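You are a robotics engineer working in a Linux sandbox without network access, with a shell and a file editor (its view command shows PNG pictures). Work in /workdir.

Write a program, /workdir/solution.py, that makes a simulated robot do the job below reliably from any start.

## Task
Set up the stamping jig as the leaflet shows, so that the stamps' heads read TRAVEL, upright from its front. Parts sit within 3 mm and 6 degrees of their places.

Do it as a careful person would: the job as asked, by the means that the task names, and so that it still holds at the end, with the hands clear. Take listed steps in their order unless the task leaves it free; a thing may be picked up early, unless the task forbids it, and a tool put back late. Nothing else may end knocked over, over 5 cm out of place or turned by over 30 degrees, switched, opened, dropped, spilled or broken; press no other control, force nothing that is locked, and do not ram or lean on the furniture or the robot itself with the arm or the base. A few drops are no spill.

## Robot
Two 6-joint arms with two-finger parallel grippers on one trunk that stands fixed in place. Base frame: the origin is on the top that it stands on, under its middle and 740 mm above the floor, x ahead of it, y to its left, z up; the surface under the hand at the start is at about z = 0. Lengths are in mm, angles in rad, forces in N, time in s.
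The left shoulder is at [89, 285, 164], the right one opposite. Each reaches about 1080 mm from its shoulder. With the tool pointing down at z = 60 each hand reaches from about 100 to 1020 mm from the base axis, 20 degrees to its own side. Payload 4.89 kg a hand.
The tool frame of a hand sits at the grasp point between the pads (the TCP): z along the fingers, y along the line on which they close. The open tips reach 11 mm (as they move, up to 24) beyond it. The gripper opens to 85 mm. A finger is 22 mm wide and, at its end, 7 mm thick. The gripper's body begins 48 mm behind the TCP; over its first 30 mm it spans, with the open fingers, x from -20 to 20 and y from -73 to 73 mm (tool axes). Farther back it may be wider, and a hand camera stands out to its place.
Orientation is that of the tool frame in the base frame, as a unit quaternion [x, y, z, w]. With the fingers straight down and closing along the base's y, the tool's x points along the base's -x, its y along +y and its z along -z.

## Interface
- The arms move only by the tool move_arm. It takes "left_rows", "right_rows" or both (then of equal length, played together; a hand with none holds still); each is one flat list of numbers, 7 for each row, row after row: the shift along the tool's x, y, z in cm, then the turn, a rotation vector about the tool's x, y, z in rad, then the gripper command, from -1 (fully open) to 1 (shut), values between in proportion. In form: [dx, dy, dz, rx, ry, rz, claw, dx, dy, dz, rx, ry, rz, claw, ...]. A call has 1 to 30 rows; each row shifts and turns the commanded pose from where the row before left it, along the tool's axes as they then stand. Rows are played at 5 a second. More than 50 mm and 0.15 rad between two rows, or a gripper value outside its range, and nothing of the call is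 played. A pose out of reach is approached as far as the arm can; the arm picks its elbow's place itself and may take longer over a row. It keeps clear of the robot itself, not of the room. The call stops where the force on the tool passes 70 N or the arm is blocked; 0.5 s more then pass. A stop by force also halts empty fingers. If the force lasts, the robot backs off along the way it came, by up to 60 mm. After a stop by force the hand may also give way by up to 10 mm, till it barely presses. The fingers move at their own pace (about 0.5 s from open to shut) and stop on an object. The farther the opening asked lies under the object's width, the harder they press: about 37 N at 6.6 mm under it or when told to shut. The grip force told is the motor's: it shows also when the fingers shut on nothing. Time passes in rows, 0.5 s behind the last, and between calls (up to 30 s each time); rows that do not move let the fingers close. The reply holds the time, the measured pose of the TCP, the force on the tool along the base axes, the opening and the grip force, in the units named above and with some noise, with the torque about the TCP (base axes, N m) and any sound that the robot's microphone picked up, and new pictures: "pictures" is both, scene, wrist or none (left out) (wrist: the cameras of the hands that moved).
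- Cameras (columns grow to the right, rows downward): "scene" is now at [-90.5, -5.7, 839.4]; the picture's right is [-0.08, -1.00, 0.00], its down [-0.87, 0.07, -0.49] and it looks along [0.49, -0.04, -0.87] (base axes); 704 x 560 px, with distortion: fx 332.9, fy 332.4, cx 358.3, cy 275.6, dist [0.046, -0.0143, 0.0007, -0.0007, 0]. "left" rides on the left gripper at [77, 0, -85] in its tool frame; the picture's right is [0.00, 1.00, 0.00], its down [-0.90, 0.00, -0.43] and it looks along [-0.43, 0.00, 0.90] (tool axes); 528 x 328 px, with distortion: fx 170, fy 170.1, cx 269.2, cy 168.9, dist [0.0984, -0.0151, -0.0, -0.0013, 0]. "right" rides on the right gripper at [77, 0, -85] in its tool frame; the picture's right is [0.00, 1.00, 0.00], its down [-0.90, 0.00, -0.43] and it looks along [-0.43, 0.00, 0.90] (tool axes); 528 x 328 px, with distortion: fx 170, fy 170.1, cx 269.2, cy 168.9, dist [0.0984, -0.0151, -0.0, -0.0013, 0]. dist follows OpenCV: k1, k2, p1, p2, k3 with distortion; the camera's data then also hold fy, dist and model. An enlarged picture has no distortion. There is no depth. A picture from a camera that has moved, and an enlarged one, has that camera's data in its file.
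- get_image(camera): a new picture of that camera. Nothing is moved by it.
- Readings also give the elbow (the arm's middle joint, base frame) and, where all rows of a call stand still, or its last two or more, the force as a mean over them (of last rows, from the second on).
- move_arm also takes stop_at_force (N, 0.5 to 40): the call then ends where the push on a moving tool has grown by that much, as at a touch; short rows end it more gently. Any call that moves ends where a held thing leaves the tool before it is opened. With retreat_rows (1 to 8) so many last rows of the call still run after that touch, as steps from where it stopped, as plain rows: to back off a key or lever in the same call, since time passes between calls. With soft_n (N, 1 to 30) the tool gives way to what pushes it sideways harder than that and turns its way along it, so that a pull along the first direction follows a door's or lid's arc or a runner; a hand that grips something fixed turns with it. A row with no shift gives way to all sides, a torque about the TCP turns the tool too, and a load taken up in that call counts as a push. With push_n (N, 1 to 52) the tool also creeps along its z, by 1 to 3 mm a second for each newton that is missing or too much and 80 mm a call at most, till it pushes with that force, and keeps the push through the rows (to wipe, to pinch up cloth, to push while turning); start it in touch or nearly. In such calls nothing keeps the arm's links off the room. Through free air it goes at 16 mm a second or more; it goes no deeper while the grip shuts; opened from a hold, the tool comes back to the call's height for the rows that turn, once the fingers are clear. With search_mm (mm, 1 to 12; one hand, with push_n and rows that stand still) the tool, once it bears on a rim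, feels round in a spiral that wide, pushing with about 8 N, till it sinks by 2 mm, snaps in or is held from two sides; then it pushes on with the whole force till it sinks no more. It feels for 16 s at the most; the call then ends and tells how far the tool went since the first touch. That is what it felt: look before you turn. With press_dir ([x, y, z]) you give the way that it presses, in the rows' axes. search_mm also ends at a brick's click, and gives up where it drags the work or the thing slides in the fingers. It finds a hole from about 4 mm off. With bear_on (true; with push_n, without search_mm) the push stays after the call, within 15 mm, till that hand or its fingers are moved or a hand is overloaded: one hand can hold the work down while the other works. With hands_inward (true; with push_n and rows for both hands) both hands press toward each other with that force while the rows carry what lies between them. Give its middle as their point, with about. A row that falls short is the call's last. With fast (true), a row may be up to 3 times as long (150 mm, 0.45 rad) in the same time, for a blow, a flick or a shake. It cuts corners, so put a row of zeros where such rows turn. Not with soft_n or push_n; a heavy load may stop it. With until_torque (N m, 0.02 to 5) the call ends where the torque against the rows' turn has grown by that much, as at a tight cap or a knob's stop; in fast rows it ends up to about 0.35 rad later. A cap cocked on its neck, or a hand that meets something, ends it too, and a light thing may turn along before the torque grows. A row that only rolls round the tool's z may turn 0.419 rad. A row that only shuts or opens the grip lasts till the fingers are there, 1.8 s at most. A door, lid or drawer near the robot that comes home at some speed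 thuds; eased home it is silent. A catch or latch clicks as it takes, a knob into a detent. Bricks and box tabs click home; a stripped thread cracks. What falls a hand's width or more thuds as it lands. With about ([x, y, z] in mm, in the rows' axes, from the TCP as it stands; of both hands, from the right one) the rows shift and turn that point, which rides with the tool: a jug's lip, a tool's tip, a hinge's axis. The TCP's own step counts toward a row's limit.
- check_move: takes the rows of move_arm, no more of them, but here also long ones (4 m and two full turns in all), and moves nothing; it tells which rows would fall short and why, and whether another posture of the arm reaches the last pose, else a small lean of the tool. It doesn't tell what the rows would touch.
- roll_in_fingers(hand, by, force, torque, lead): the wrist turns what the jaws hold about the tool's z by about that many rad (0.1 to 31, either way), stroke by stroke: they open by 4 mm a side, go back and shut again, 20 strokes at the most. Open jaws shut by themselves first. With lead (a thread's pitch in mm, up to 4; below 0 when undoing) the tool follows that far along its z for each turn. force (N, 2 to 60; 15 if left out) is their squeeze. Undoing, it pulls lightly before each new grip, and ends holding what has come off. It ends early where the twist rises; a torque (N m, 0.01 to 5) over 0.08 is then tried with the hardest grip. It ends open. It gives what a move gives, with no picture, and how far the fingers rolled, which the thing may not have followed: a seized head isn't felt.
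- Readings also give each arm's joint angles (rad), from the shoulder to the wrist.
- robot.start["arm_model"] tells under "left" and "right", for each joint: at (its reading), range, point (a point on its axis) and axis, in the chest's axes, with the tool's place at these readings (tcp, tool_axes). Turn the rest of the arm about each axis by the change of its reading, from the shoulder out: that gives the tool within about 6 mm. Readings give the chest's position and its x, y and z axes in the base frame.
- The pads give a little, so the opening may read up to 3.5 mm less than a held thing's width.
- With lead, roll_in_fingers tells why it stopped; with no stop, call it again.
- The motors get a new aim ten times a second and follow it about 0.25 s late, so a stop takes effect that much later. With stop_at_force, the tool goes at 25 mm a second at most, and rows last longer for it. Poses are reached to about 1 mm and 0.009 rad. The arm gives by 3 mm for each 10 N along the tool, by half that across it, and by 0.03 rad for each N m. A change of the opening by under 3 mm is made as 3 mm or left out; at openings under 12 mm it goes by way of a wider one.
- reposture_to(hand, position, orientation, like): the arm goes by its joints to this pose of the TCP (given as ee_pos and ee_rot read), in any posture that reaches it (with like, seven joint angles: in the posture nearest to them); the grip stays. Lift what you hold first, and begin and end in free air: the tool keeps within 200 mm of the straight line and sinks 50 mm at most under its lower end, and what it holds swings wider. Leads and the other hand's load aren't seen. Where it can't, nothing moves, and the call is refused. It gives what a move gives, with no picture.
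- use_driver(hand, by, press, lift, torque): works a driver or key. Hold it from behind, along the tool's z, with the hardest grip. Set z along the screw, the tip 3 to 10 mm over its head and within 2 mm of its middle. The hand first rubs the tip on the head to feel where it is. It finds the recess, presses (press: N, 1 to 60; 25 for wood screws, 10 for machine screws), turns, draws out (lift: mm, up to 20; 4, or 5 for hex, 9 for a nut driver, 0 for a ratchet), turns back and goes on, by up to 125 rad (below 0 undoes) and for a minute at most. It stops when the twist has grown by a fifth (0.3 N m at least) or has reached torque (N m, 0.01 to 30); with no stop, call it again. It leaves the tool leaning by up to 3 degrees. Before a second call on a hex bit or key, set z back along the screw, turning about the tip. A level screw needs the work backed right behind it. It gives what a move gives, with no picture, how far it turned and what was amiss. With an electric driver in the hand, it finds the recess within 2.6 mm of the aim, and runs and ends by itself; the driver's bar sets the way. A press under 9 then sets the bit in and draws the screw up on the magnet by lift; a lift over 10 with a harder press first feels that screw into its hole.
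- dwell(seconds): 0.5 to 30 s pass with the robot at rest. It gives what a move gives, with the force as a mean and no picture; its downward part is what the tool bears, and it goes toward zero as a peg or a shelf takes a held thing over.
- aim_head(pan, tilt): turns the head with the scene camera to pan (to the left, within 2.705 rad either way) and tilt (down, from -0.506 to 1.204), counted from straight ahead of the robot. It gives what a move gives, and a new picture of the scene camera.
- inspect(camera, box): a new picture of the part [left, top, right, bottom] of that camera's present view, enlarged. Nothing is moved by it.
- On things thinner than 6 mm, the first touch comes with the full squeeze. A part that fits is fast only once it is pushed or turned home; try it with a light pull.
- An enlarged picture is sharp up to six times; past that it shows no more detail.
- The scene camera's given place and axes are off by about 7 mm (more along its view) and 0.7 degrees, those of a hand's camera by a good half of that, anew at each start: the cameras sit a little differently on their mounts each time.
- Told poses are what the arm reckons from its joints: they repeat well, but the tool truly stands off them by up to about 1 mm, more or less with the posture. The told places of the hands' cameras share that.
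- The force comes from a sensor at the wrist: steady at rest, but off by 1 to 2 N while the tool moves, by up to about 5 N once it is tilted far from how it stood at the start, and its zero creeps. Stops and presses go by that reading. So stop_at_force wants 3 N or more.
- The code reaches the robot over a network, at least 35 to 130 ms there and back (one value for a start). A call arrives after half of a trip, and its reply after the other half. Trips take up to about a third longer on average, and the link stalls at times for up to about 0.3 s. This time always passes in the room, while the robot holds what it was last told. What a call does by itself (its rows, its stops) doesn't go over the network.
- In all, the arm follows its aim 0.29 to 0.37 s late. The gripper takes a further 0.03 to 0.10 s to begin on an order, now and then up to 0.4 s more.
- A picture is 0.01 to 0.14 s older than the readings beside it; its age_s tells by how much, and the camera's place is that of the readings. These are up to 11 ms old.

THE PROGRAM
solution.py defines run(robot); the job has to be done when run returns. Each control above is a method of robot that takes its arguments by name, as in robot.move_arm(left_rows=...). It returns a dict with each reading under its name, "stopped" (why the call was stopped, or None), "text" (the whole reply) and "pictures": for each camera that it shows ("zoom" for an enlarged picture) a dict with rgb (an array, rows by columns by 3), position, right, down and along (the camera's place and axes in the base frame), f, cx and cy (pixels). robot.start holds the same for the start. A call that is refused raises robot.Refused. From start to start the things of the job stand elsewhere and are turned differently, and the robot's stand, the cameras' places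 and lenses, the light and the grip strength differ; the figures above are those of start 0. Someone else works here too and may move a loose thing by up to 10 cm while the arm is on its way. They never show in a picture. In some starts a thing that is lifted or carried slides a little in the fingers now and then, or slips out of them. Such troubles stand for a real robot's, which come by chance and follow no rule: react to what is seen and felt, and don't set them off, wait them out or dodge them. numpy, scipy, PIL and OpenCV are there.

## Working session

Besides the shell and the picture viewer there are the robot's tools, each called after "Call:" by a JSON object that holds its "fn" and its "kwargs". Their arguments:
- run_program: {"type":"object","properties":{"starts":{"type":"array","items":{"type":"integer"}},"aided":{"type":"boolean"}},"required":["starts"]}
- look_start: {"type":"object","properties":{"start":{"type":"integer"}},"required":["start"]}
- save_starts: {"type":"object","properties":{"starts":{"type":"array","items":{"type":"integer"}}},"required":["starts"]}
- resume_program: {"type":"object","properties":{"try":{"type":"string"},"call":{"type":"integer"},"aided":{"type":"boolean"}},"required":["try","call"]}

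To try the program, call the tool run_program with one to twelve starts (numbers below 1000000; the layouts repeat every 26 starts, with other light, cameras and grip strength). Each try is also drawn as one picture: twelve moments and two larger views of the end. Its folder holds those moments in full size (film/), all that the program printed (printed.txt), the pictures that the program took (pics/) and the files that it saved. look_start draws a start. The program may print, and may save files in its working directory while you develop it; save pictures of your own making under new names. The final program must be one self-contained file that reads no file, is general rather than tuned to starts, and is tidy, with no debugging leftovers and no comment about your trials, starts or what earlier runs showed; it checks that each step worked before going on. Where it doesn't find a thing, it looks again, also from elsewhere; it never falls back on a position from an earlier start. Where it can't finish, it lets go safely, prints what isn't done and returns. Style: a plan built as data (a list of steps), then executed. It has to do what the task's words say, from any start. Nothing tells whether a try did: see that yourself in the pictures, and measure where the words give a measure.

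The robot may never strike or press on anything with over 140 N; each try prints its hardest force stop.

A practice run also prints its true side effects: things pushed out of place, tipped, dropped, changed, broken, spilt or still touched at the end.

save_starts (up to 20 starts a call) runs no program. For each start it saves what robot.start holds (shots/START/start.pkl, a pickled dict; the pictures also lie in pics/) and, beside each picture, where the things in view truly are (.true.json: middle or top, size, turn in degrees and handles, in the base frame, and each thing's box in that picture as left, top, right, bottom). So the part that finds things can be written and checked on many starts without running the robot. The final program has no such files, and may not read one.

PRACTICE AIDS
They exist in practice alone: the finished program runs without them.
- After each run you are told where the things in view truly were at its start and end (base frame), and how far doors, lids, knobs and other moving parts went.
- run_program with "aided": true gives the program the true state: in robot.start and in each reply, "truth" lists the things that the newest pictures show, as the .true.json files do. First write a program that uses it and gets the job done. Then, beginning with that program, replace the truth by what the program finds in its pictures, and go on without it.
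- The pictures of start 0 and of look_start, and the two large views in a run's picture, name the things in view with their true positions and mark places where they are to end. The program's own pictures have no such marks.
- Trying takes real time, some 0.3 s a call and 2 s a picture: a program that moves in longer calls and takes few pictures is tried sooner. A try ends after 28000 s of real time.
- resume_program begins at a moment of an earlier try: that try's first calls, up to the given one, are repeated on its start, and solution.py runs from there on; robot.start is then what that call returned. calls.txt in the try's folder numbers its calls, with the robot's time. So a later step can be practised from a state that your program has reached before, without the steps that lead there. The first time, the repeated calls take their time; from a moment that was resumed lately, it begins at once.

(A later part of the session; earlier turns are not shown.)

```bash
        return None

    def locate(self, kind, guess=None):
        """Finds a thing and measures it from above. Returns its pose and the views that showed it."""
        for candidate in self.candidates(kind, guess):
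            try:
                rough = self.come_over(kind, candidate)
                if rough is None:
                    continue
                views = self.close_views(rough, kind.size, 14)
            except Trouble:
                self.check_hold()
                continue
            slack = kind.slack if self.hand.calibrated else ANY_WAY
            fit = settle_on(views, replace(kind, slack=slack), rough, self.covers())
            if fit.score > GOOD_FIT and fit.count > 60:
                return fit.pose, views
        raise Trouble(f"the {kind.name} was not found")

    # ------------------------------------------------------------ the jig

    def study_jig(self):
        """Looks at the jig from all round. That tells where the camera sits on its hand, and which side is the front."""
        hand, kind = self.hand, jig_kind(self.fitted)
        for _ in range(ATTEMPTS):
            self.jig = self.locate(kind, self.jig)[0]
            stations, fits = [], []
            for tool in self.stations_round(self.jig):
                self.go(tool)
                stations.append(self.close_views(self.jig, kind.size, 14))
                fits.append(settle_on(stations[-1], replace(kind, slack=(10, 10, 8, 0.01, 0.01, 0.1)), self.jig))
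                if fits[-1].score < GOOD_FIT:
                    break
            if len(fits) < 3 or fits[-1].score < GOOD_FIT:
                continue
            fit = learn_mount(hand, stations, fits, kind)
            singles = [refine(views, kind.shape, fit.pose, LEVEL) for views in stations]
            agree = all(np.linalg.norm(gap(fit.pose, single.pose)[:2]) < 0.8 and single.score > GOOD_FIT for single in singles)
            if not agree:
                hand.mount_error = np.eye(4)
                continue
            hand.calibrated = True
            front = self.front_side(sum(stations, []), fit.pose)
            if front:
                self.jig = fit.pose if front < 0 else fit.pose @ HALF_TURN
                return
        raise Trouble("the jig could not be measured")

    def stations_round(self, jig):
        """Tool poses that look at the jig from its four sides, in the order of the wrist's turn."""
        stations = []
        for quarter in range(4):
            for skew in (0, 0.3, -0.3):
                frame = flat(*jig[:2, 3], LOOK_HEIGHT, heading(jig) + quarter * math.pi / 2 + skew)
                tool = frame @ (flat(-25, 0, 0) if quarter % 2 else flat(15, 0, 35 * quarter)) @ DOWN
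                if self.hand.can_reach(*self.route(tool)):
                    stations.append(tool)
                    break
        return sorted(stations, key=self.hand.wrist, reverse=self.hand.wrist(self.hand.aim) > 0)

    @staticmethod
    def front_side(views, jig):
        """The sign of y on the long side that bears the red label, or 0 if that isn't clear."""
        reds = [max((red for red in (redness(view, jig, side) for view in views) if red is not None), default=0.1)
                for side in (-1, 1)]
        return 0 if max(reds) < 0.35 or abs(reds[0] - reds[1]) < 0.25 else (-1 if reds[0] > reds[1] else 1)

    def measure_jig(self):
        """Measures the jig from where the hand stands. Tells whether it is still where it was."""
        kind = jig_kind(self.fitted)
        views = self.close_views(self.jig, kind.size)
        fit = refine(views, kind.shape, self.jig, LEVEL, self.covers())
        if fit.score < GOOD_FIT or fit.count < 25 or np.linalg.norm(gap(self.jig, fit.pose)[:2]) > 2.5:
            return False
        self.jig = fit.pose
        return True

    def find_jig_again(self):
        found = nearest_turn(self.locate(jig_kind(self.fitted), self.jig)[0], self.jig)
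        if abs(gap(self.jig, found)[5]) > 0.6:
            views = []
            for tool in self.stations_round(found):
                self.go(at_height(tool, max(tool[2, 3], self.safe_height())))
                views += self.close_views(found, JIG_SIZE)
            front = self.front_side(views, found)
            if not front:
                raise Trouble("the jig's front could not be told")
            found = found if front < 0 else found @ HALF_TURN
        self.jig = found

    # ------------------------------------------------------------ picking

    def find_stamp(self, part):
        """The pose of a stamp in the rack, read from above."""
        for candidate in self.candidates(RACK, self.last_seen.get(RACK.name)):
            try:
                for _ in range(2):
                    above = [flat(*candidate[:2, 3], 175, facing) @ flat(60, 0, 0) @ DOWN for facing in (0, -0.8, 0.8, -1.6, 3.1)]
                    self.go(*above)
                    found = self.sightings(RACK, candidate[:2, 3], 130)
                    before, candidate = candidate, found[0][1] if found else candidate
                    if np.linalg.norm(gap(before, candidate)[:2]) < 25:
                        break
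            except Trouble:
                continue
            floor = shifted(candidate, z=SOCKET_FLOOR)
            view = self.hand.look(box_corners(shifted(floor, z=STAMP_SIZE[2]), (150, 100, 0)))
            stamps = read_stamps(view, floor, 90, 70) if view else {}
            if stamps:
                self.last_seen[RACK.name] = candidate
                self.last_seen.update({f"stamp {letter}": where for letter, where in stamps.items()})
                if part.letter in stamps:
                    return stamps[part.letter]
        raise Trouble(f"{part.name} was not found")

    def grasp_pose(self, part, where, place, flip):
        tcp_level = part.tip_level + tip_reach(part.kind.size[1])
        return where @ flat(place, 0, tcp_level, flip) @ DOWN

    def seats(self, part):
        seat = self.jig @ part.seat
        return [seat] if part.letter else [seat, seat @ HALF_TURN]

    def choose_grasp(self, part, where):
        """Where along its length and which way round to grip a part, so that the jig is in reach with it."""
        hand = self.hand
        for place in part.grip_places:
            options = []
            for flip in (0, math.pi):
                grasp = self.grasp_pose(part, where, place, flip)
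                for seat in self.seats(part):
                    goal = self.grasp_pose(part, seat, place, flip)
                    cost = abs(hand.wrist(grasp) - hand.wrist(goal)) + 0.3 * abs(hand.wrist(grasp) - hand.wrist(hand.aim))
                    cost += 0.5 * (grasp[0, 0] + goal[0, 0]) + 3 * (max(abs(hand.wrist(grasp)), abs(hand.wrist(goal))) > 2.7)
                    options.append((cost, flip, grasp, goal))
            for _, flip, grasp, goal in sorted(options, key=lambda option: option[0]):
                height = CLEAR_HEIGHT + part.tip_level + tip_reach(0)
                if hand.can_reach(*self.route(grasp), *self.route(goal, grasp, max(height, LOOK_HEIGHT))):
                    return place, flip
        raise Trouble(f"the {part.name} is out of reach")

    def recheck_stamp(self, part, where):
        view = self.hand.look(box_corners(shifted(where, z=40), (12, 12, 30), 8))
        start = search([view], LABEL, where, {0: 4, 1: 4})
        fit = refine([view], LABEL, start, (3, 3, 0.3, 0.005, 0.005, 0.1), reaches=(1.2, 1, 0.8, 0.6, 0.6))
        reading = read_letter(view, fit.pose) if fit.score > GOOD_FIT else None
        if reading and reading[0] == part.letter and abs(gap(where, reading[1])[5]) < 0.3:
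            return reading[1]
        return None

    def recheck_bar(self, part, where, earlier):
        views = self.close_views(where, part.kind.size)
        fit = refine(earlier + views, part.kind.shape, where, part.kind.slack)
        check = refine(views, part.kind.shape, fit.pose, LEVEL, reaches=(0.6,))
        return fit.pose if check.score > GOOD_FIT else None

    def pick(self, part):
        hand, views = self.hand, []
        _, width, height = part.kind.size
        where = self.last_seen.get(part.name)
        if not part.letter:
            where, views = self.locate(part.kind, where)
            self.last_seen[part.name] = where
        elif where is None:
            where = self.find_stamp(part)
        place, flip = self.choose_grasp(part, where)
        approach = height - part.tip_level + 10
        self.go(self.grasp_pose(part, where, place, flip) @ flat(0, 0, -approach))
        where = self.recheck_stamp(part, where) if part.letter else self.recheck_bar(part, where, views)
        if where is None:
            if part.letter:
                del self.last_seen[part.name]
            raise Trouble(f"the {part.name} is no longer where it was seen")
        if not part.letter and lean(where) < 0.025:
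            where = flat(*where[:3, 3], heading(where))

        grasp = self.grasp_pose(part, where, place, flip)
        hand.set_opening(width + 11)
        hand.line_up(grasp @ flat(0, 0, -approach))
        if hand.sink(approach, 2.0 if part.kind is TAG else 4.0, 6, along=grasp[:3, 2]):
            tips = carry(inverse(where) @ hand.tool, (0, 0, tip_reach(width)))[2]
            if tips > max(part.tip_level + 8, 1.5) or (part.kind is TAG and tips > 1.5):
                raise Trouble(f"the fingers met something on the way to the {part.name}")
        hand.set_opening(0)
        if abs(hand.opening - width + 1) > 3:
            raise Trouble(f"the {part.name} is not between the fingers")
        self.held, self.source = part, where
        self.grip = self.centred(inverse(hand.tool) @ where, flip)
        hand.move(shifted(hand.aim, z=30 if part.letter else 12), step=8)
        self.check_hold()

    @staticmethod
    def centred(grip, flip):
        """The grip once the pads have squared the part up between them."""
        square = DOWN @ flat(0, 0, 0, flip)
        pitch = difference(square, grip)[4]
        return pose((grip[0, 3], 0, grip[2, 3])) @ square @ pose(turn=(0, pitch, 0))

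    def check_hold(self):
        if self.held is not None and self.hand.opening < self.held.kind.size[1] - 5:
            part, self.held = self.held, None
            self.last_seen[part.name] = None if part.letter else flat(*self.hand.tool[:2, 3], 0, heading(self.hand.tool))
            raise Trouble(f"the {part.name} slipped out of the fingers")

    def measure_grip(self):
        """Sees how the part sits in the fingers. Returns by how much its ends have moved since the last look."""
        self.check_hold()
        kind = self.held.kind
        views = self.close_views(self.hand.tool @ self.grip, kind.size, 10)
        tool = views[0].tool
        slack = (3, 0.7, 3, 0.01, 0.05, 0.01)
        fit = refine(views, kind.shape, tool @ self.grip, slack)
        if fit.score < 0.8:
            for pitch in (0, 0.1, -0.1, 0.22, -0.22):
                start = search(views, kind.shape, tool @ pose(turn=(0, pitch, 0)) @ self.grip, {0: 12, 2: 12, 4: 0.07})
                fit = max(fit, refine(views, kind.shape, start, slack), key=lambda item: item.score)
        if fit.score < 0.5:
            raise Trouble(f"the {self.held.name} could not be made out in the fingers")
        before, self.grip = box_corners(self.grip, kind.size), inverse(tool) @ fit.pose
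        return np.linalg.norm(box_corners(self.grip, kind.size) - before, axis=1).max()

    # ------------------------------------------------------------ placing

    def tool_over(self, part, rise):
        """The tool poses that hold the part this far over its seat, the one that turns the wrist least first."""
        tools = [shifted(seat, z=rise) @ inverse(self.grip) for seat in self.seats(part)]
        return sorted(tools, key=lambda tool: abs(self.hand.wrist(tool) - self.hand.wrist(self.hand.aim)))

    def bring_over_seat(self, part):
        """Carries the part to just over its seat, and lines it up by looks at the jig and at the grip."""
        hand, hover = self.hand, part.entry + 4
        beside = 0 if part.letter else 36
        for _ in range(3):
            tools = [tool for tool in self.tool_over(part, 0) if hand.can_reach(*self.route(tool))]
            rise = max(POST_TOP + 12 - part.seat[2, 3], hover + 12) if not part.letter else CLEAR_HEIGHT - part.seat[2, 3]
            views = [shifted(tool, z=rise) @ flat(0, side * beside, 0) for tool in tools[:1] for side in (1, -1)]
            self.go(*sorted(views, key=lambda tool: tool[0, 3]))
            self.measure_grip()
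            if self.measure_jig():
                break
            self.find_jig_again()
        else:
            raise Trouble("the jig does not stay in place")
        hand.move(self.tool_over(part, rise)[0], step=15)
        for _ in range(4):
            hand.line_up(self.tool_over(part, hover)[0], self.grip[:3, 3])
            if self.measure_grip() < (1.5 if part.letter else 0.7):
                return
        raise Trouble(f"the {part.name} keeps sliding in the fingers")

    def height_over_seat(self, part):
        return (self.hand.tool @ self.grip)[2, 3] - part.seat[2, 3]

    def put(self, part):
        hand = self.hand
        self.bring_over_seat(part)
        if not hand.sink(self.height_over_seat(part) - part.entry + 4, 1.0, 7):
            hand.sink(self.height_over_seat(part) - 3, 2.0, 9)
        self.check_hold()
        if self.height_over_seat(part) < part.entry - 2.5:
            hand.sink(self.height_over_seat(part) + 1.5, 1.0, 6)
        if self.height_over_seat(part) > 2.5:
            raise Trouble(f"the {part.name} stopped {self.height_over_seat(part):.0f} mm over its seat")
        self.let_go()
        self.last_seen[part.name] = self.jig @ part.seat

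    def let_go(self):
        hand = self.hand
        hand.set_opening(hand.opening + 10)
        self.held = None
        hand.move(shifted(hand.aim, z=30), step=10)
        hand.move(at_height(hand.aim, max(hand.aim[2, 3], LOOK_HEIGHT)))
        hand.set_opening(LOOK_OPENING)

    def is_seated(self, part):
        """Looks, from over the jig, whether the part sits in its place."""
        seat = self.jig @ part.seat
        if part.letter:
            view = self.hand.look(box_corners(shifted(seat, z=STAMP_SIZE[2]), (12, 12, 0), 10))
            where = read_stamps(view, seat, 12, 12).get(part.letter) if view else None
            return where is not None and np.abs(gap(seat, where)[:2]).max() < 2.5 and abs(gap(seat, where)[5]) < 0.09
        fit = refine(self.close_views(seat, part.kind.size), part.kind.shape, seat, ANY_WAY, [(self.jig, posts().solids)])
        error = np.abs(difference(seat, fit.pose))
        return fit.score > GOOD_FIT and error[:3].max() < 2 and error[4:].max() < 0.02

    def install(self, part):
        problem = None
        for _ in range(ATTEMPTS):
            try:
                if self.held is None:
                    self.pick(part)
                self.put(part)
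                if self.is_seated(part):
                    self.fitted.append(part)
                    return
                raise Trouble(f"the {part.name} does not sit in its place")
            except Trouble as trouble:
                problem = trouble
                print(f"Trying again: {trouble}.")
                self.back_off()
        raise problem

    def back_off(self):
        hand = self.hand
        hand.rest()
        if self.held is not None and hand.opening < self.held.kind.size[1] - 5:
            self.held = None
        if self.held is None:
            hand.set_opening(min(hand.opening + 10, LOOK_OPENING))
        hand.move(at_height(hand.aim, max(hand.aim[2, 3], self.safe_height())), step=12)
        if self.held is None:
            hand.set_opening(LOOK_OPENING)

    def check_word(self):
        """Reads the heads from above, from the jig's front."""
        self.find_jig_again()
        self.go(*(flat(*self.jig[:2, 3], 190, facing) @ flat(60, 0, 0) @ DOWN for facing in (0, 0.8, -0.8)))
        wrong = [part.name for part in self.fitted if part.letter and not self.is_seated(part)]
        if wrong:
            raise Trouble(f"not in place: {', '.join(wrong)}")

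    def withdraw(self):
        self.go(downward(330, -300 if self.hand.side == "right" else 400, HIGH, 0))


def build_plan():
    """The steps as (what it achieves, the method of Job, its arguments), in the leaflet's order."""
    return [("make room for the working hand", Job.prepare, ()),
            ("find the jig and its front", Job.study_jig, ()),
            *((f"put the {part.name} in place", Job.install, (part,)) for part in parts_in_order()),
            (f"check that the heads read {WORD}", Job.check_word, ()),
            ("take the hands clear", Job.withdraw, ())]


def run(robot):
    job, plan = Job(robot), build_plan()
    for index, (_, action, arguments) in enumerate(plan):
        try:
            action(job, *arguments)
        except (Trouble, robot.Refused) as trouble:
            print(f"Stopped: {trouble}.")
            print("Not done: " + "; ".join(name for name, _, _ in plan[index:]) + ".")
            return
    print(f"The jig is set up and reads {WORD}.")
EOF
sed -i 's/from dataclasses import dataclass$/from dataclasses import dataclass, replace/' dev/p1_geometry.py
cat > dev/rec.py <<'EOF'


import pickle as _pk, functools as _ft, traceback as _tb
LOG=[];STACK=[];NOW=[0];TRACE=[]
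def _fm(m):
    r=Rotation.from_matrix(m[:3,:3]);e=r.as_euler('ZYX',degrees=True)
    return '[%.1f %.1f %.1f | %.1f %.1f %.1f]'%(*m[:3,3],*e)
def _f(v):
    if isinstance(v,np.ndarray) and v.shape==(4,4): return _fm(v)
    if isinstance(v,Fit): return 'Fit%s s=%.2f n=%d'%(_fm(v.pose),v.score,v.count)
    if isinstance(v,(Part,Kind)): return v.name
    if isinstance(v,View): return 'v%d'%v.n
    if isinstance(v,(list,tuple)): return '('+', '.join(_f(x) for x in v)+')'
    if isinstance(v,dict): return '{'+', '.join(k+':'+_f(x) for k,x in v.items())+'}'
    if isinstance(v,(float,np.floating)): return '%.2f'%v
    if isinstance(v,(Job,Hand,Shape)): return ''
    return str(v)
def say(*a): TRACE.append('%6.1f '%NOW[0]+'  '*len(STACK)+' '.join(str(x) for x in a))
_vi=View.__init__
def _init(self,picture,hand):
    _vi(self,picture,hand)
    self.n=len(LOG)
    LOG.append(dict(label='/'.join(STACK),picture=picture,tool=hand.tool.copy(),opening=hand.opening,side=hand.side,mount=hand.mount,mount_error=hand.mount_error.copy()))
View.__init__=_init
_rd=Hand.read
def _read(self,reply):
    NOW[0]=reply['time_s']
    if reply.get('stopped'): say('STOPPED',reply['stopped'],reply[self.side+'_ee_pos'],reply[self.side+'_contact_force'],reply[self.side+'_grip_width'])
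    for l in reply.get('text','').split('\n'):
        if 'sound' in l or 'heard' in l: say('SOUND',l)
    return _rd(self,reply)
Hand.read=_read
def _wrap(fn,name,pre=False,post=None,quiet=()):
    @_ft.wraps(fn)
    def w(*a,**k):
        q=STACK and STACK[-1] in quiet
        if pre: say('>',name,_f(a[1:]))
        STACK.append(name)
        try: r=fn(*a,**k)
        except Exception as e:
            STACK.pop()
            if pre: say('!',name,e)
            raise
        STACK.pop()
        if not q and (r is not None or post or not pre): say(name,'' if pre else _f([x for x in a if isinstance(x,(View,list,Kind,float,int)) and not (isinstance(x,list) and (not x or isinstance(x[0],tuple)))]),'->',_f(r),post(a) if post else '')
        return r
    return w
for _n in ('study_jig','locate','find_stamp','pick','put','measure_jig','find_jig_again','is_seated','install','back_off','check_word','choose_grasp','let_go','stand_up','find_lying','change_hands','give_up','pick_lying'):
    if hasattr(Job,_n): setattr(Job,_n,_wrap(getattr(Job,_n),_n,True))
Job.measure_grip=_wrap(Job.measure_grip,'measure_grip',False,lambda a:_f(DOWN@a[0].grip))
Hand.sink=_wrap(Hand.sink,'sink',False,lambda a:_f(a[0].tool@DOWN)+' F='+str(a[0].force))
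Hand.line_up=_wrap(Hand.line_up,'line_up',False,lambda a:str((gap(a[0].tool,a[1])*[1,1,1,1e3,1e3,1e3]).round(1)))
Hand.set_opening=_wrap(Hand.set_opening,'set_opening',False,lambda a:str(a[0].opening))
refine=_wrap(refine,'refine',quiet=('settle_on','read_stamps'))
settle_on=_wrap(settle_on,'settle_on');sight=_wrap(sight,'sight');read_stamps=_wrap(read_stamps,'read_stamps');redness=_wrap(redness,'redness')
learn_mount=_wrap(learn_mount,'learn_mount',False,lambda a:str(difference(np.eye(4),a[0].mount_error).round(4)))
_run=run
def run(robot):
    try: _run(robot)
    except Exception: print(_tb.format_exc())
    finally:
        open('trace.txt','w').write('\n'.join(TRACE)+'\n')
        for d in LOG: d['picture']=dict(d['picture'],rgb=cv2.imencode('.jpg',d['picture']['rgb'],[1,97,cv2.IMWRITE_JPEG_SAMPLING_FACTOR,cv2.IMWRITE_JPEG_SAMPLING_FACTOR_444])[1])
        _pk.dump(LOG,open('views.pkl','wb'))
EOF
cat > build.sh <<'EOF'
#!/bin/bash
# build.sh [dev]: concatenates the parts; with dev also the recorder
cd /workdir; cat dev/p[1-9]_*.py > dev/core.py; cp dev/core.py solution.py
[ "$1" = dev ] && cat dev/rec.py >> solution.py
python3 -c "import solution"
EOF
chmod +x build.sh; ./build.sh dev; df -h /workdir | tail -1
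```

```text
/dev/vda        252G  1.6G   80G   2% /
```

Call:
{"fn": "run_program", "kwargs": {"starts": [2]}}

```text
start 2: the program ran to its end; ended at 645 s after 642 calls; force stops 2, the hardest at 70 N; side effects: none; picture: runs/010_start2/film.png
truly, at the start (base frame, mm): stamping jig middle [260.0, 30.0, 31.0], turned -90.0 degrees; long brass tag middle [223.0, -211.0, 20.0], turned -98.0 degrees; stamp guide middle [297.0, -222.0, 20.0], turned -98.0 degrees; letter e stamp middle [230.0, 307.0, 39.0], turned -90.0 degrees; letter a stamp middle [230.0, 231.0, 39.0], turned 0.0 degrees; letter l stamp middle [290.0, 307.0, 39.0], turned -90.0 degrees; letter r stamp middle [290.0, 269.0, 39.0], turned -180.0 degrees; letter v stamp middle [290.0, 231.0, 39.0], turned -90.0 degrees; letter t stamp middle [290.0, 193.0, 39.0], turned -90.0 degrees; stamping jig leaflet middle [481.0, 80.0, 133.0], turned -89.0 degrees; copper wire spool middle [575.0, 625.0, 24.0], turned 90.0 degrees; brass wire spool middle [560.0, 710.0, 24.0], turned 90.0 degrees; jig parts board middle [261.0, -217.0, 10.0], turned -98.0 degrees; letter f stamp middle [230.0, 193.0, 39.0], turned -90.0 degrees; stamp rack middle [260.0, 250.0, 14.0], turned -90.0 degrees; letter k stamp middle [230.0, 269.0, 39.0], turned -90.0 degrees
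truly, at the end (base frame, mm): stamping jig middle [260.0, 30.0, 31.0], turned -90.0 degrees; stamp guide middle [259.0, 31.0, 44.0], turned -90.0 degrees; letter e stamp middle [259.0, 5.0, 62.0], turned -90.0 degrees; letter a stamp middle [259.0, 39.0, 62.0], turned -90.0 degrees; letter l stamp middle [259.0, -12.0, 62.0], turned -90.0 degrees; letter r stamp middle [259.0, 56.0, 62.0], turned -90.0 degrees; letter v stamp middle [259.0, 22.0, 62.0], turned -90.0 degrees; letter t stamp middle [259.0, 73.0, 62.0], turned -90.0 degrees; jig parts board middle [261.0, -217.0, 10.0], turned -98.0 degrees; stamping block middle [550.0, -470.0, 15.0], turned -82.0 degrees
Trying again: the stamp V keeps sliding in the fingers.
Trying again: the stamp V keeps sliding in the fingers.
Trying again: the stamp V stopped 3 mm over its seat.
Trying again: the stamp V keeps sliding in the fingers.
Trying again: the stamp L stopped 29 mm over its seat.
The jig is set up and reads TRAVEL.
```

```bash
cd /workdir/runs/010*; cut -c1-200 trace.txt | head -130
```

```text
   2.8 set_opening (56.00) -> None 56.0
   6.0 set_opening (56.00) -> None 56.3
  14.9 > study_jig ()
  14.9   > locate (jig, None)
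  17.6     sight (v0, jig, 290) -> ((0.72, [255.5 31.5 0.0 | 90.0 0.0 0.0]), (0.50, [403.5 213.2 0.0 | 93.0 0.0 0.0]), (0.50, [410.0 -49.5 0.0 | 90.0 0.0 0.0])) 
  22.8     sight (v1, jig, 190) -> ((0.65, [407.0 -9.0 0.0 | 90.0 0.0 0.0]), (0.64, [406.2 49.9 0.0 | 93.0 0.0 0.0]), (0.63, [257.0 33.0 0.0 | 90.0 0.0 0.0])) 
  26.1     sight (v2, jig, 190) -> ((0.59, [260.0 -10.5 0.0 | 90.0 0.0 0.0]), (0.42, [561.5 -4.5 0.0 | 90.0 0.0 0.0]), (0.41, [557.8 -54.5 0.0 | 87.0 0.0 0.0])) 
  29.5     sight (v3, jig, 190) -> ((0.61, [404.2 -39.1 0.0 | 87.0 0.0 0.0]), (0.60, [254.3 29.6 0.0 | 96.0 0.0 0.0]), (0.36, [405.7 53.1 0.0 | 96.0 0.0 0.0])) 
  33.5     sight (v4, jig, 190) -> ((0.47, [411.0 216.2 0.0 | 90.0 0.0 0.0]), (0.43, [403.8 147.9 0.0 | 81.0 0.0 0.0]), (0.41, [562.5 226.7 0.0 | 90.0 0.0 0.0])) 
  33.5     settle_on ((v5, v6), jig) -> Fit[413.4 206.1 -1.5 | 91.4 0.1 -0.2] s=0.33 n=341 
  37.7     sight (v7, jig, 190) -> ((0.48, [525.5 -100.5 0.0 | 0.0 0.0 0.0]), (0.48, [489.5 -46.5 0.0 | 90.0 0.0 0.0]), (0.47, [561.6 -42.6 0.0 | 96.0 0.0 0.0])) 
  49.4     sight (v8, jig, 290) -> ((0.61, [255.5 30.0 0.0 | 90.0 0.0 0.0]), (0.59, [418.2 48.0 0.0 | 102.0 0.0 0.0]), (0.51, [432.2 219.9 0.0 | 18.0 0.0 0.0])) 
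  54.5     sight (v9, jig, 190) -> ((0.65, [407.0 82.1 0.0 | 102.0 0.0 0.0]), (0.63, [258.5 28.5 0.0 | 90.0 0.0 0.0]), (0.39, [414.6 -6.1 0.0 | 96.0 0.0 0.0])) 
  57.9     sight (v10, jig, 190) -> ((0.73, [260.0 38.6 0.0 | 90.0 0.0 0.0]), (0.45, [401.7 136.6 0.0 | 105.0 0.0 0.0]), (0.42, [565.8 160.9 0.0 | 87.0 0.0 0.0])) 
  61.3     sight (v11, jig, 190) -> ((0.67, [406.0 96.4 0.0 | 105.0 0.0 0.0]), (0.63, [258.5 29.6 0.0 | 90.0 0.0 0.0]), (0.44, [421.7 5.0 0.0 | 99.0 0.0 0.0])) 
  64.6     sight (v12, jig, 190) -> ((0.47, [404.2 108.0 0.0 | 99.0 0.0 0.0]), (0.47, [259.2 31.5 0.0 | 90.0 0.0 0.0]), (0.39, [456.9 162.0 0.0 | 12.0 0.0 0.0])) 
  67.6     sight (v13, jig, 190) -> ((0.55, [260.2 75.0 0.0 | 90.0 0.0 0.0]), (0.43, [397.3 151.2 0.0 | 105.0 0.0 0.0]), (0.41, [563.2 178.5 0.0 | 90.0 0.0 0.0])) 
  70.9     sight (v14, jig, 190) -> ((0.58, [417.7 62.5 0.0 | 102.0 0.0 0.0]), (0.55, [399.6 136.1 0.0 | 108.0 0.0 0.0]), (0.47, [254.4 34.9 0.0 | 84.0 0.0 0.0])) 
  76.5     sight (v15, jig, 190) -> ((0.46, [418.4 161.8 0.0 | 102.0 0.0 0.0]), (0.45, [462.6 237.7 0.0 | 18.0 0.0 0.0]), (0.41, [426.5 106.1 0.0 | 108.0 0.0 0.0])) 
  81.2     sight (v16, jig, 190) -> ((0.48, [415.3 172.0 0.0 | 99.0 0.0 0.0]), (0.45, [262.1 80.2 0.0 | 84.0 0.0 0.0]), (0.45, [419.5 113.8 0.0 | 93.0 0.0 0.0])) 
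  81.2     settle_on ((v17, v18), jig) -> Fit[418.2 175.0 -0.2 | 102.6 -1.1 0.4] s=0.32 n=335 
  87.6     sight (v19, jig, 290) -> ((0.38, [500.2 -459.6 0.0 | 9.0 0.0 0.0]), (0.32, [493.5 -141.4 0.0 | 171.0 0.0 0.0]), (0.29, [418.3 -127.7 0.0 | 162.0 0.0 0.0])) 
  91.7     sight (v20, jig, 190) -> ((0.50, [456.6 -32.7 0.0 | 102.0 0.0 0.0]), (0.47, [561.2 -68.8 0.0 | 72.0 0.0 0.0]), (0.40, [520.8 12.2 0.0 | 171.0 0.0 0.0])) 
  96.1     sight (v21, jig, 190) -> ((0.42, [586.4 54.4 0.0 | 120.0 0.0 0.0]), (0.38, [562.9 99.5 0.0 | 168.0 0.0 0.0]), (0.34, [425.0 24.2 0.0 | 93.0 0.0 0.0])) 
  98.2     STOPPED stopped in row 6 (right hand): the force on the tool passed its limit at 70 N (the readings are from after the stop); the commanded pose is now the measured one [499.3, 4.5, 145.7] 
 102.3     sight (v22, jig, 190) -> ((0.72, [472.8 -34.4 0.0 | 87.0 0.0 0.0]), (0.25, [472.2 20.5 0.0 | 144.0 0.0 0.0]), (0.24, [481.5 -125.6 0.0 | 96.0 0.0 0.0])) 
 106.9     sight (v23, jig, 190) -> ((0.40, [612.1 25.5 0.0 | 111.0 0.0 0.0]), (0.36, [474.5 -38.8 0.0 | 93.0 0.0 0.0]), (0.36, [561.3 -46.4 0.0 | 90.0 0.0 0.0])) 
 108.9     STOPPED stopped in row 5 (right hand): the force on the tool passed its limit at 70 N (the readings are from after the stop); the commanded pose is now the measured one [489.8, -14.7, 140.5
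 113.4     sight (v24, jig, 290) -> ((0.79, [257.0 30.0 0.0 | 90.0 0.0 0.0]), (0.47, [478.6 110.3 0.0 | 87.0 0.0 0.0]), (0.47, [593.0 117.0 0.0 | 90.0 0.0 0.0])) 
 118.5     sight (v25, jig, 190) -> ((0.80, [257.0 31.5 0.0 | 90.0 0.0 0.0]), (0.27, [260.4 -63.0 0.0 | 93.0 0.0 0.0]), (0.24, [197.2 -33.2 0.0 | 3.0 0.0 0.0])) 
 118.5     settle_on ((v26, v27), jig) -> Fit[258.7 28.9 -2.0 | 89.9 0.8 -0.2] s=0.96 n=346 
 118.5   locate  -> ([258.7 28.9 -2.0 | 89.9 0.8 -0.2], (v26, v27)) 
 124.1   settle_on ((v28, v29), jig) -> Fit[259.4 29.8 -3.4 | 89.8 -0.0 -0.9] s=0.92 n=358 
 129.1   settle_on ((v30, v31), jig) -> Fit[258.5 29.7 -3.5 | 89.9 0.2 0.2] s=0.98 n=373 
 134.0   settle_on ((v32, v33), jig) -> Fit[258.4 30.7 -3.0 | 89.9 -0.1 0.2] s=0.99 n=357 
 139.0   settle_on ((v34, v35), jig) -> Fit[259.4 31.3 -3.6 | 89.9 -0.2 0.1] s=0.99 n=381 
 139.0     refine ((v28, v29, v30, v31, v32, v33, v34, v35)) -> Fit[259.0 30.2 -0.0 | 89.8 -0.0 -0.0] s=0.91 n=1463 
 139.0   learn_mount (((v28, v29), (v30, v31), (v32, v33), (v34, v35)), (Fit[259.4 29.8 -3.4 | 89.8 -0.0 -0.9] s=0.92 n=358, Fit[258.5 29.7 -3.5 | 89.9 0.2 0.2] s=0.98 n=373, Fit[258.4 30.7 -3.0 | 89.
 139.0   refine ((v28, v29)) -> Fit[259.0 30.2 -0.0 | 89.9 -0.0 -0.0] s=0.76 n=356 
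 139.0   refine ((v30, v31)) -> Fit[259.0 30.2 -0.0 | 89.9 -0.0 0.0] s=0.97 n=369 
 139.0   refine ((v32, v33)) -> Fit[259.0 30.2 0.0 | 89.8 -0.0 -0.0] s=0.99 n=355 
 139.0   refine ((v34, v35)) -> Fit[259.0 30.3 -0.0 | 89.8 -0.0 -0.0] s=0.96 n=381 
 139.0   redness (v28, -1) -> -0.53 
 139.0   redness (v29, -1) -> -0.61 
 139.0   redness (v30, -1) -> None 
 139.0   redness (v31, -1) -> None 
 139.0   redness (v32, -1) -> None 
 139.0   redness (v33, -1) -> None 
 139.0   redness (v34, -1) -> None 
 139.0   redness (v35, -1) -> None 
 139.0   redness (v28, 1) -> None 
 139.0   redness (v29, 1) -> None 
 139.0   redness (v30, 1) -> None 
 139.0   redness (v31, 1) -> None 
 139.0   redness (v32, 1) -> 1.55 
 139.0   redness (v33, 1) -> 1.56 
 139.0   redness (v34, 1) -> None 
 139.0   redness (v35, 1) -> None 
 139.0 > install (brass tag)
 139.0   > pick (brass tag)
 139.0     > locate (brass tag, None)
 144.6       sight (v36, brass tag, 290) -> ((0.60, [224.7 -211.4 19.0 | 81.0 0.0 0.0]), (0.26, [233.5 -146.0 19.0 | 81.0 0.0 0.0]), (0.20, [211.1 -262.3 19.0 | 66.0 0.0 0.0])) 
 149.7       sight (v37, brass tag, 190) -> ((0.58, [222.9 -212.7 19.0 | 81.0 0.0 0.0]), (0.27, [257.9 -269.9 19.0 | 81.0 0.0 0.0]), (0.22, [225.5 -161.6 19.0 | 96.0 0.0 0.0])) 
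 149.7       settle_on ((v38, v39), brass tag) -> Fit[222.3 -211.1 17.7 | 81.7 -0.0 -1.3] s=0.97 n=226 
 149.7     locate  -> ([222.3 -211.1 17.7 | 81.7 -0.0 -1.3], (v38, v39)) 
 149.7     > choose_grasp (brass tag, [222.3 -211.1 17.7 | 81.7 -0.0 -1.3])
 149.7     choose_grasp  -> (0, 0) 
 153.2     refine ((v38, v39, v40, v41)) -> Fit[222.6 -210.9 17.4 | 81.7 -0.4 0.1] s=0.93 n=438 
 153.2     refine ((v40, v41)) -> Fit[222.6 -210.8 17.4 | 81.7 -0.4 0.1] s=0.98 n=213 
 154.7     set_opening (31.00) -> None 31.1
 158.7     line_up () -> None [-0.3  0.  -0.5  1.5  1.3  4.7]
 161.2     sink (16.50, 2.00, 6) -> False [223.3 -210.9 37.4 | 81.4 0.1 -0.1] F=[0.6 0.1 0.3]
 162.5     set_opening (0) -> None 19.9
 163.6   > put (brass tag)
 168.9       refine ((v42, v43)) -> Fit[223.1 29.9 75.2 | 89.7 0.4 0.2] s=1.00 n=125 
 168.9     measure_grip () -> 1.71 [-0.2 -0.1 -18.8 | 0.1 0.2 -0.0]
 168.9     > measure_jig ()
 168.9       refine ((v44, v45)) -> Fit[259.4 30.1 0.0 | -90.3 0.0 0.0] s=0.93 n=212 
 168.9     measure_jig  -> True 
 173.1     line_up () -> None [-0.2  0.1 -0.5  4.2  2.9  0.2]
 173.1       refine ((v46, v47)) -> Fit[258.6 30.1 34.5 | 89.7 0.4 -0.1] s=0.98 n=124 
 173.1     measure_grip () -> 0.69 [-0.4 -0.2 -18.4 | 0.1 0.4 -0.0]
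 175.8     sink (8.92, 1.00, 7) -> False [259.6 30.3 43.8 | 89.6 -0.0 -0.2] F=[ 0.6 -0.3 -0.3]
 175.8     sink (-1.88, 2.00, 9) -> False [259.6 30.3 43.8 | 89.6 -0.0 -0.2] F=[ 0.6 -0.3 -0.3]
 177.1     sink (2.62, 1.00, 6) -> False [259.3 30.4 43.4 | 89.6 -0.1 -0.2] F=[ 0.3 -1.3  3.3]
 177.1     > let_go ()
 178.4       set_opening (29.90) -> None 29.7
 182.3       set_opening (56.00) -> None 56.3
 182.3   > is_seated (brass tag)
 182.3     refine ((v48, v49)) -> Fit[258.6 30.0 26.0 | -90.5 -0.8 0.1] s=0.96 n=254 
 182.3   is_seated  -> True 
 182.3 > install (stamp guide)
 182.3   > pick (stamp guide)
 182.3     > locate (stamp guide, None)
 187.7       sight (v50, stamp guide, 290) -> ((0.71, [294.3 -222.5 10.0 | 81.0 0.0 0.0]), (0.27, [306.2 -128.6 10.0 | 84.0 0.0 0.0]), (0.26, [282.0 -316.1 10.0 | 84.0 0.0 0.0])) 
 192.5       sight (v51, stamp guide, 190) -> ((0.75, [296.0 -221.2 10.0 | 81.0 0.0 0.0]), (0.26, [282.7 -314.8 10.0 | 81.0 0.0 0.0])) 
 192.5       settle_on ((v52, v53), stamp guide) -> Fit[296.1 -222.0 9.6 | 81.7 0.1 -0.8] s=0.95 n=343 
 192.5     locate  -> ([296.1 -222.0 9.6 | 81.7 0.1 -0.8], (v52, v53)) 
 192.5     > choose_grasp (stamp guide, [296.1 -222.0 9.6 | 81.7 0.1 -0.8])
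 192.5     choose_grasp  -> (0, 0) 
 195.8     refine ((v52, v53, v54, v55)) -> Fit[296.2 -221.6 9.3 | 81.7 -0.1 -0.3] s=0.91 n=654 
 195.8     refine ((v54, v55)) -> Fit[296.4 -221.4 9.3 | 81.7 -0.1 -0.3] s=0.98 n=309 
 197.4     set_opening (39.00) -> None 39.5
 199.4     line_up () -> None [ 0.1  0.4 -0.8  4.3  1.1  2.5]
 201.5     sink (25.00, 4.00, 6) -> False [296.0 -222.2 37.4 | 81.6 0.2 0.1] F=[ 0.5  0.1 -0.2]
 202.8     set_opening (0) -> None 28.0
 203.9   > put (stamp guide)
 209.4       refine ((v56, v57)) -> Fit[223.0 30.9 77.9 | 89.9 -0.1 0.4] s=0.94 n=248 
 209.4     measure_grip () -> 0.63 [0.6 -0.2 -27.9 | 0.1 -0.3 0.0]
 209.4     > measure_jig ()
 209.4       refine ((v58, v59)) -> Fit[259.8 30.0 0.0 | -90.4 0.0 0.0] s=0.93 n=94 
 209.4     measure_jig  -> True 
 213.2     line_up () -> None [-0.   0.2  0.6  2.8  2.3  2.3]
 213.2       refine ((v60, v61)) -> Fit[259.0 30.1 65.2 | 89.5 0.1 -0.1] s=0.98 n=248 
 213.2     measure_grip () -> 0.14 [0.6 -0.2 -27.9 | 0.1 -0.4 0.0]
 215.7     sink (7.42, 1.00, 7) -> False [259.9 29.2 86.3 | 89.5 0.7 -0.2] F=[ 1.9  0.4 -0.9]
 218.6     sink (21.42, 2.00, 9) -> False [260.2 29.1 65.6 | 89.4 0.5 -0.2] F=[ 0.8  0.  -1.8]
 220.5     sink (5.22, 1.00, 6) -> False [260.0 29.2 61.7 | 89.5 0.2 -0.2] F=[2.9 0.8 1.7]
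 220.5     > let_go ()
 222.2       set_opening (38.00) -> None 37.5
 226.1       set_opening (56.00) -> None 56.8
 226.1   > is_seated (stamp guide)
 226.1     refine ((v62, v63)) -> Fit[259.2 29.8 33.3 | -90.4 0.2 0.0] s=0.95 n=308 
 226.1   is_seated  -> True 
 226.1 > install (stamp T)
 226.1   > pick (stamp T)
 226.1     > find_stamp (stamp T)
 231.1       sight (v64, stamp rack, 290) -> ((0.85, [258.5 250.5 0.0 | 90.0 0.0 0.0]), (0.42, [224.0 486.0 0.0 | 0.0 0.0 0.0]), (0.29, [258.5 331.5 0.0 | 90.0 0.0 0.0])) 
 234.4       sight (v65, stamp rack, 190) -> ((0.85, [258.5 250.5 0.0 | 90.0 0.0 0.0]), (0.30, [260.0 330.0 0.0 | 90.0 0.0 0.0]), (0.29, [260.0 171.0 0.0 | 90.0 0.0 0.0])) 
 234.4       read_stamps (v66, 90, 70) -> {R:[289.1 269.0 4.0 | 179.6 -0.0 0.0], A:[229.1 231.2 4.0 | -0.3 -0.0 -0.0], V:[289.0 231.1 4.0 | -90.5 -0.0 -0.0], L:[289.2 307.0 4.0 | -90.1 -0.0 -0.0], K:[
```

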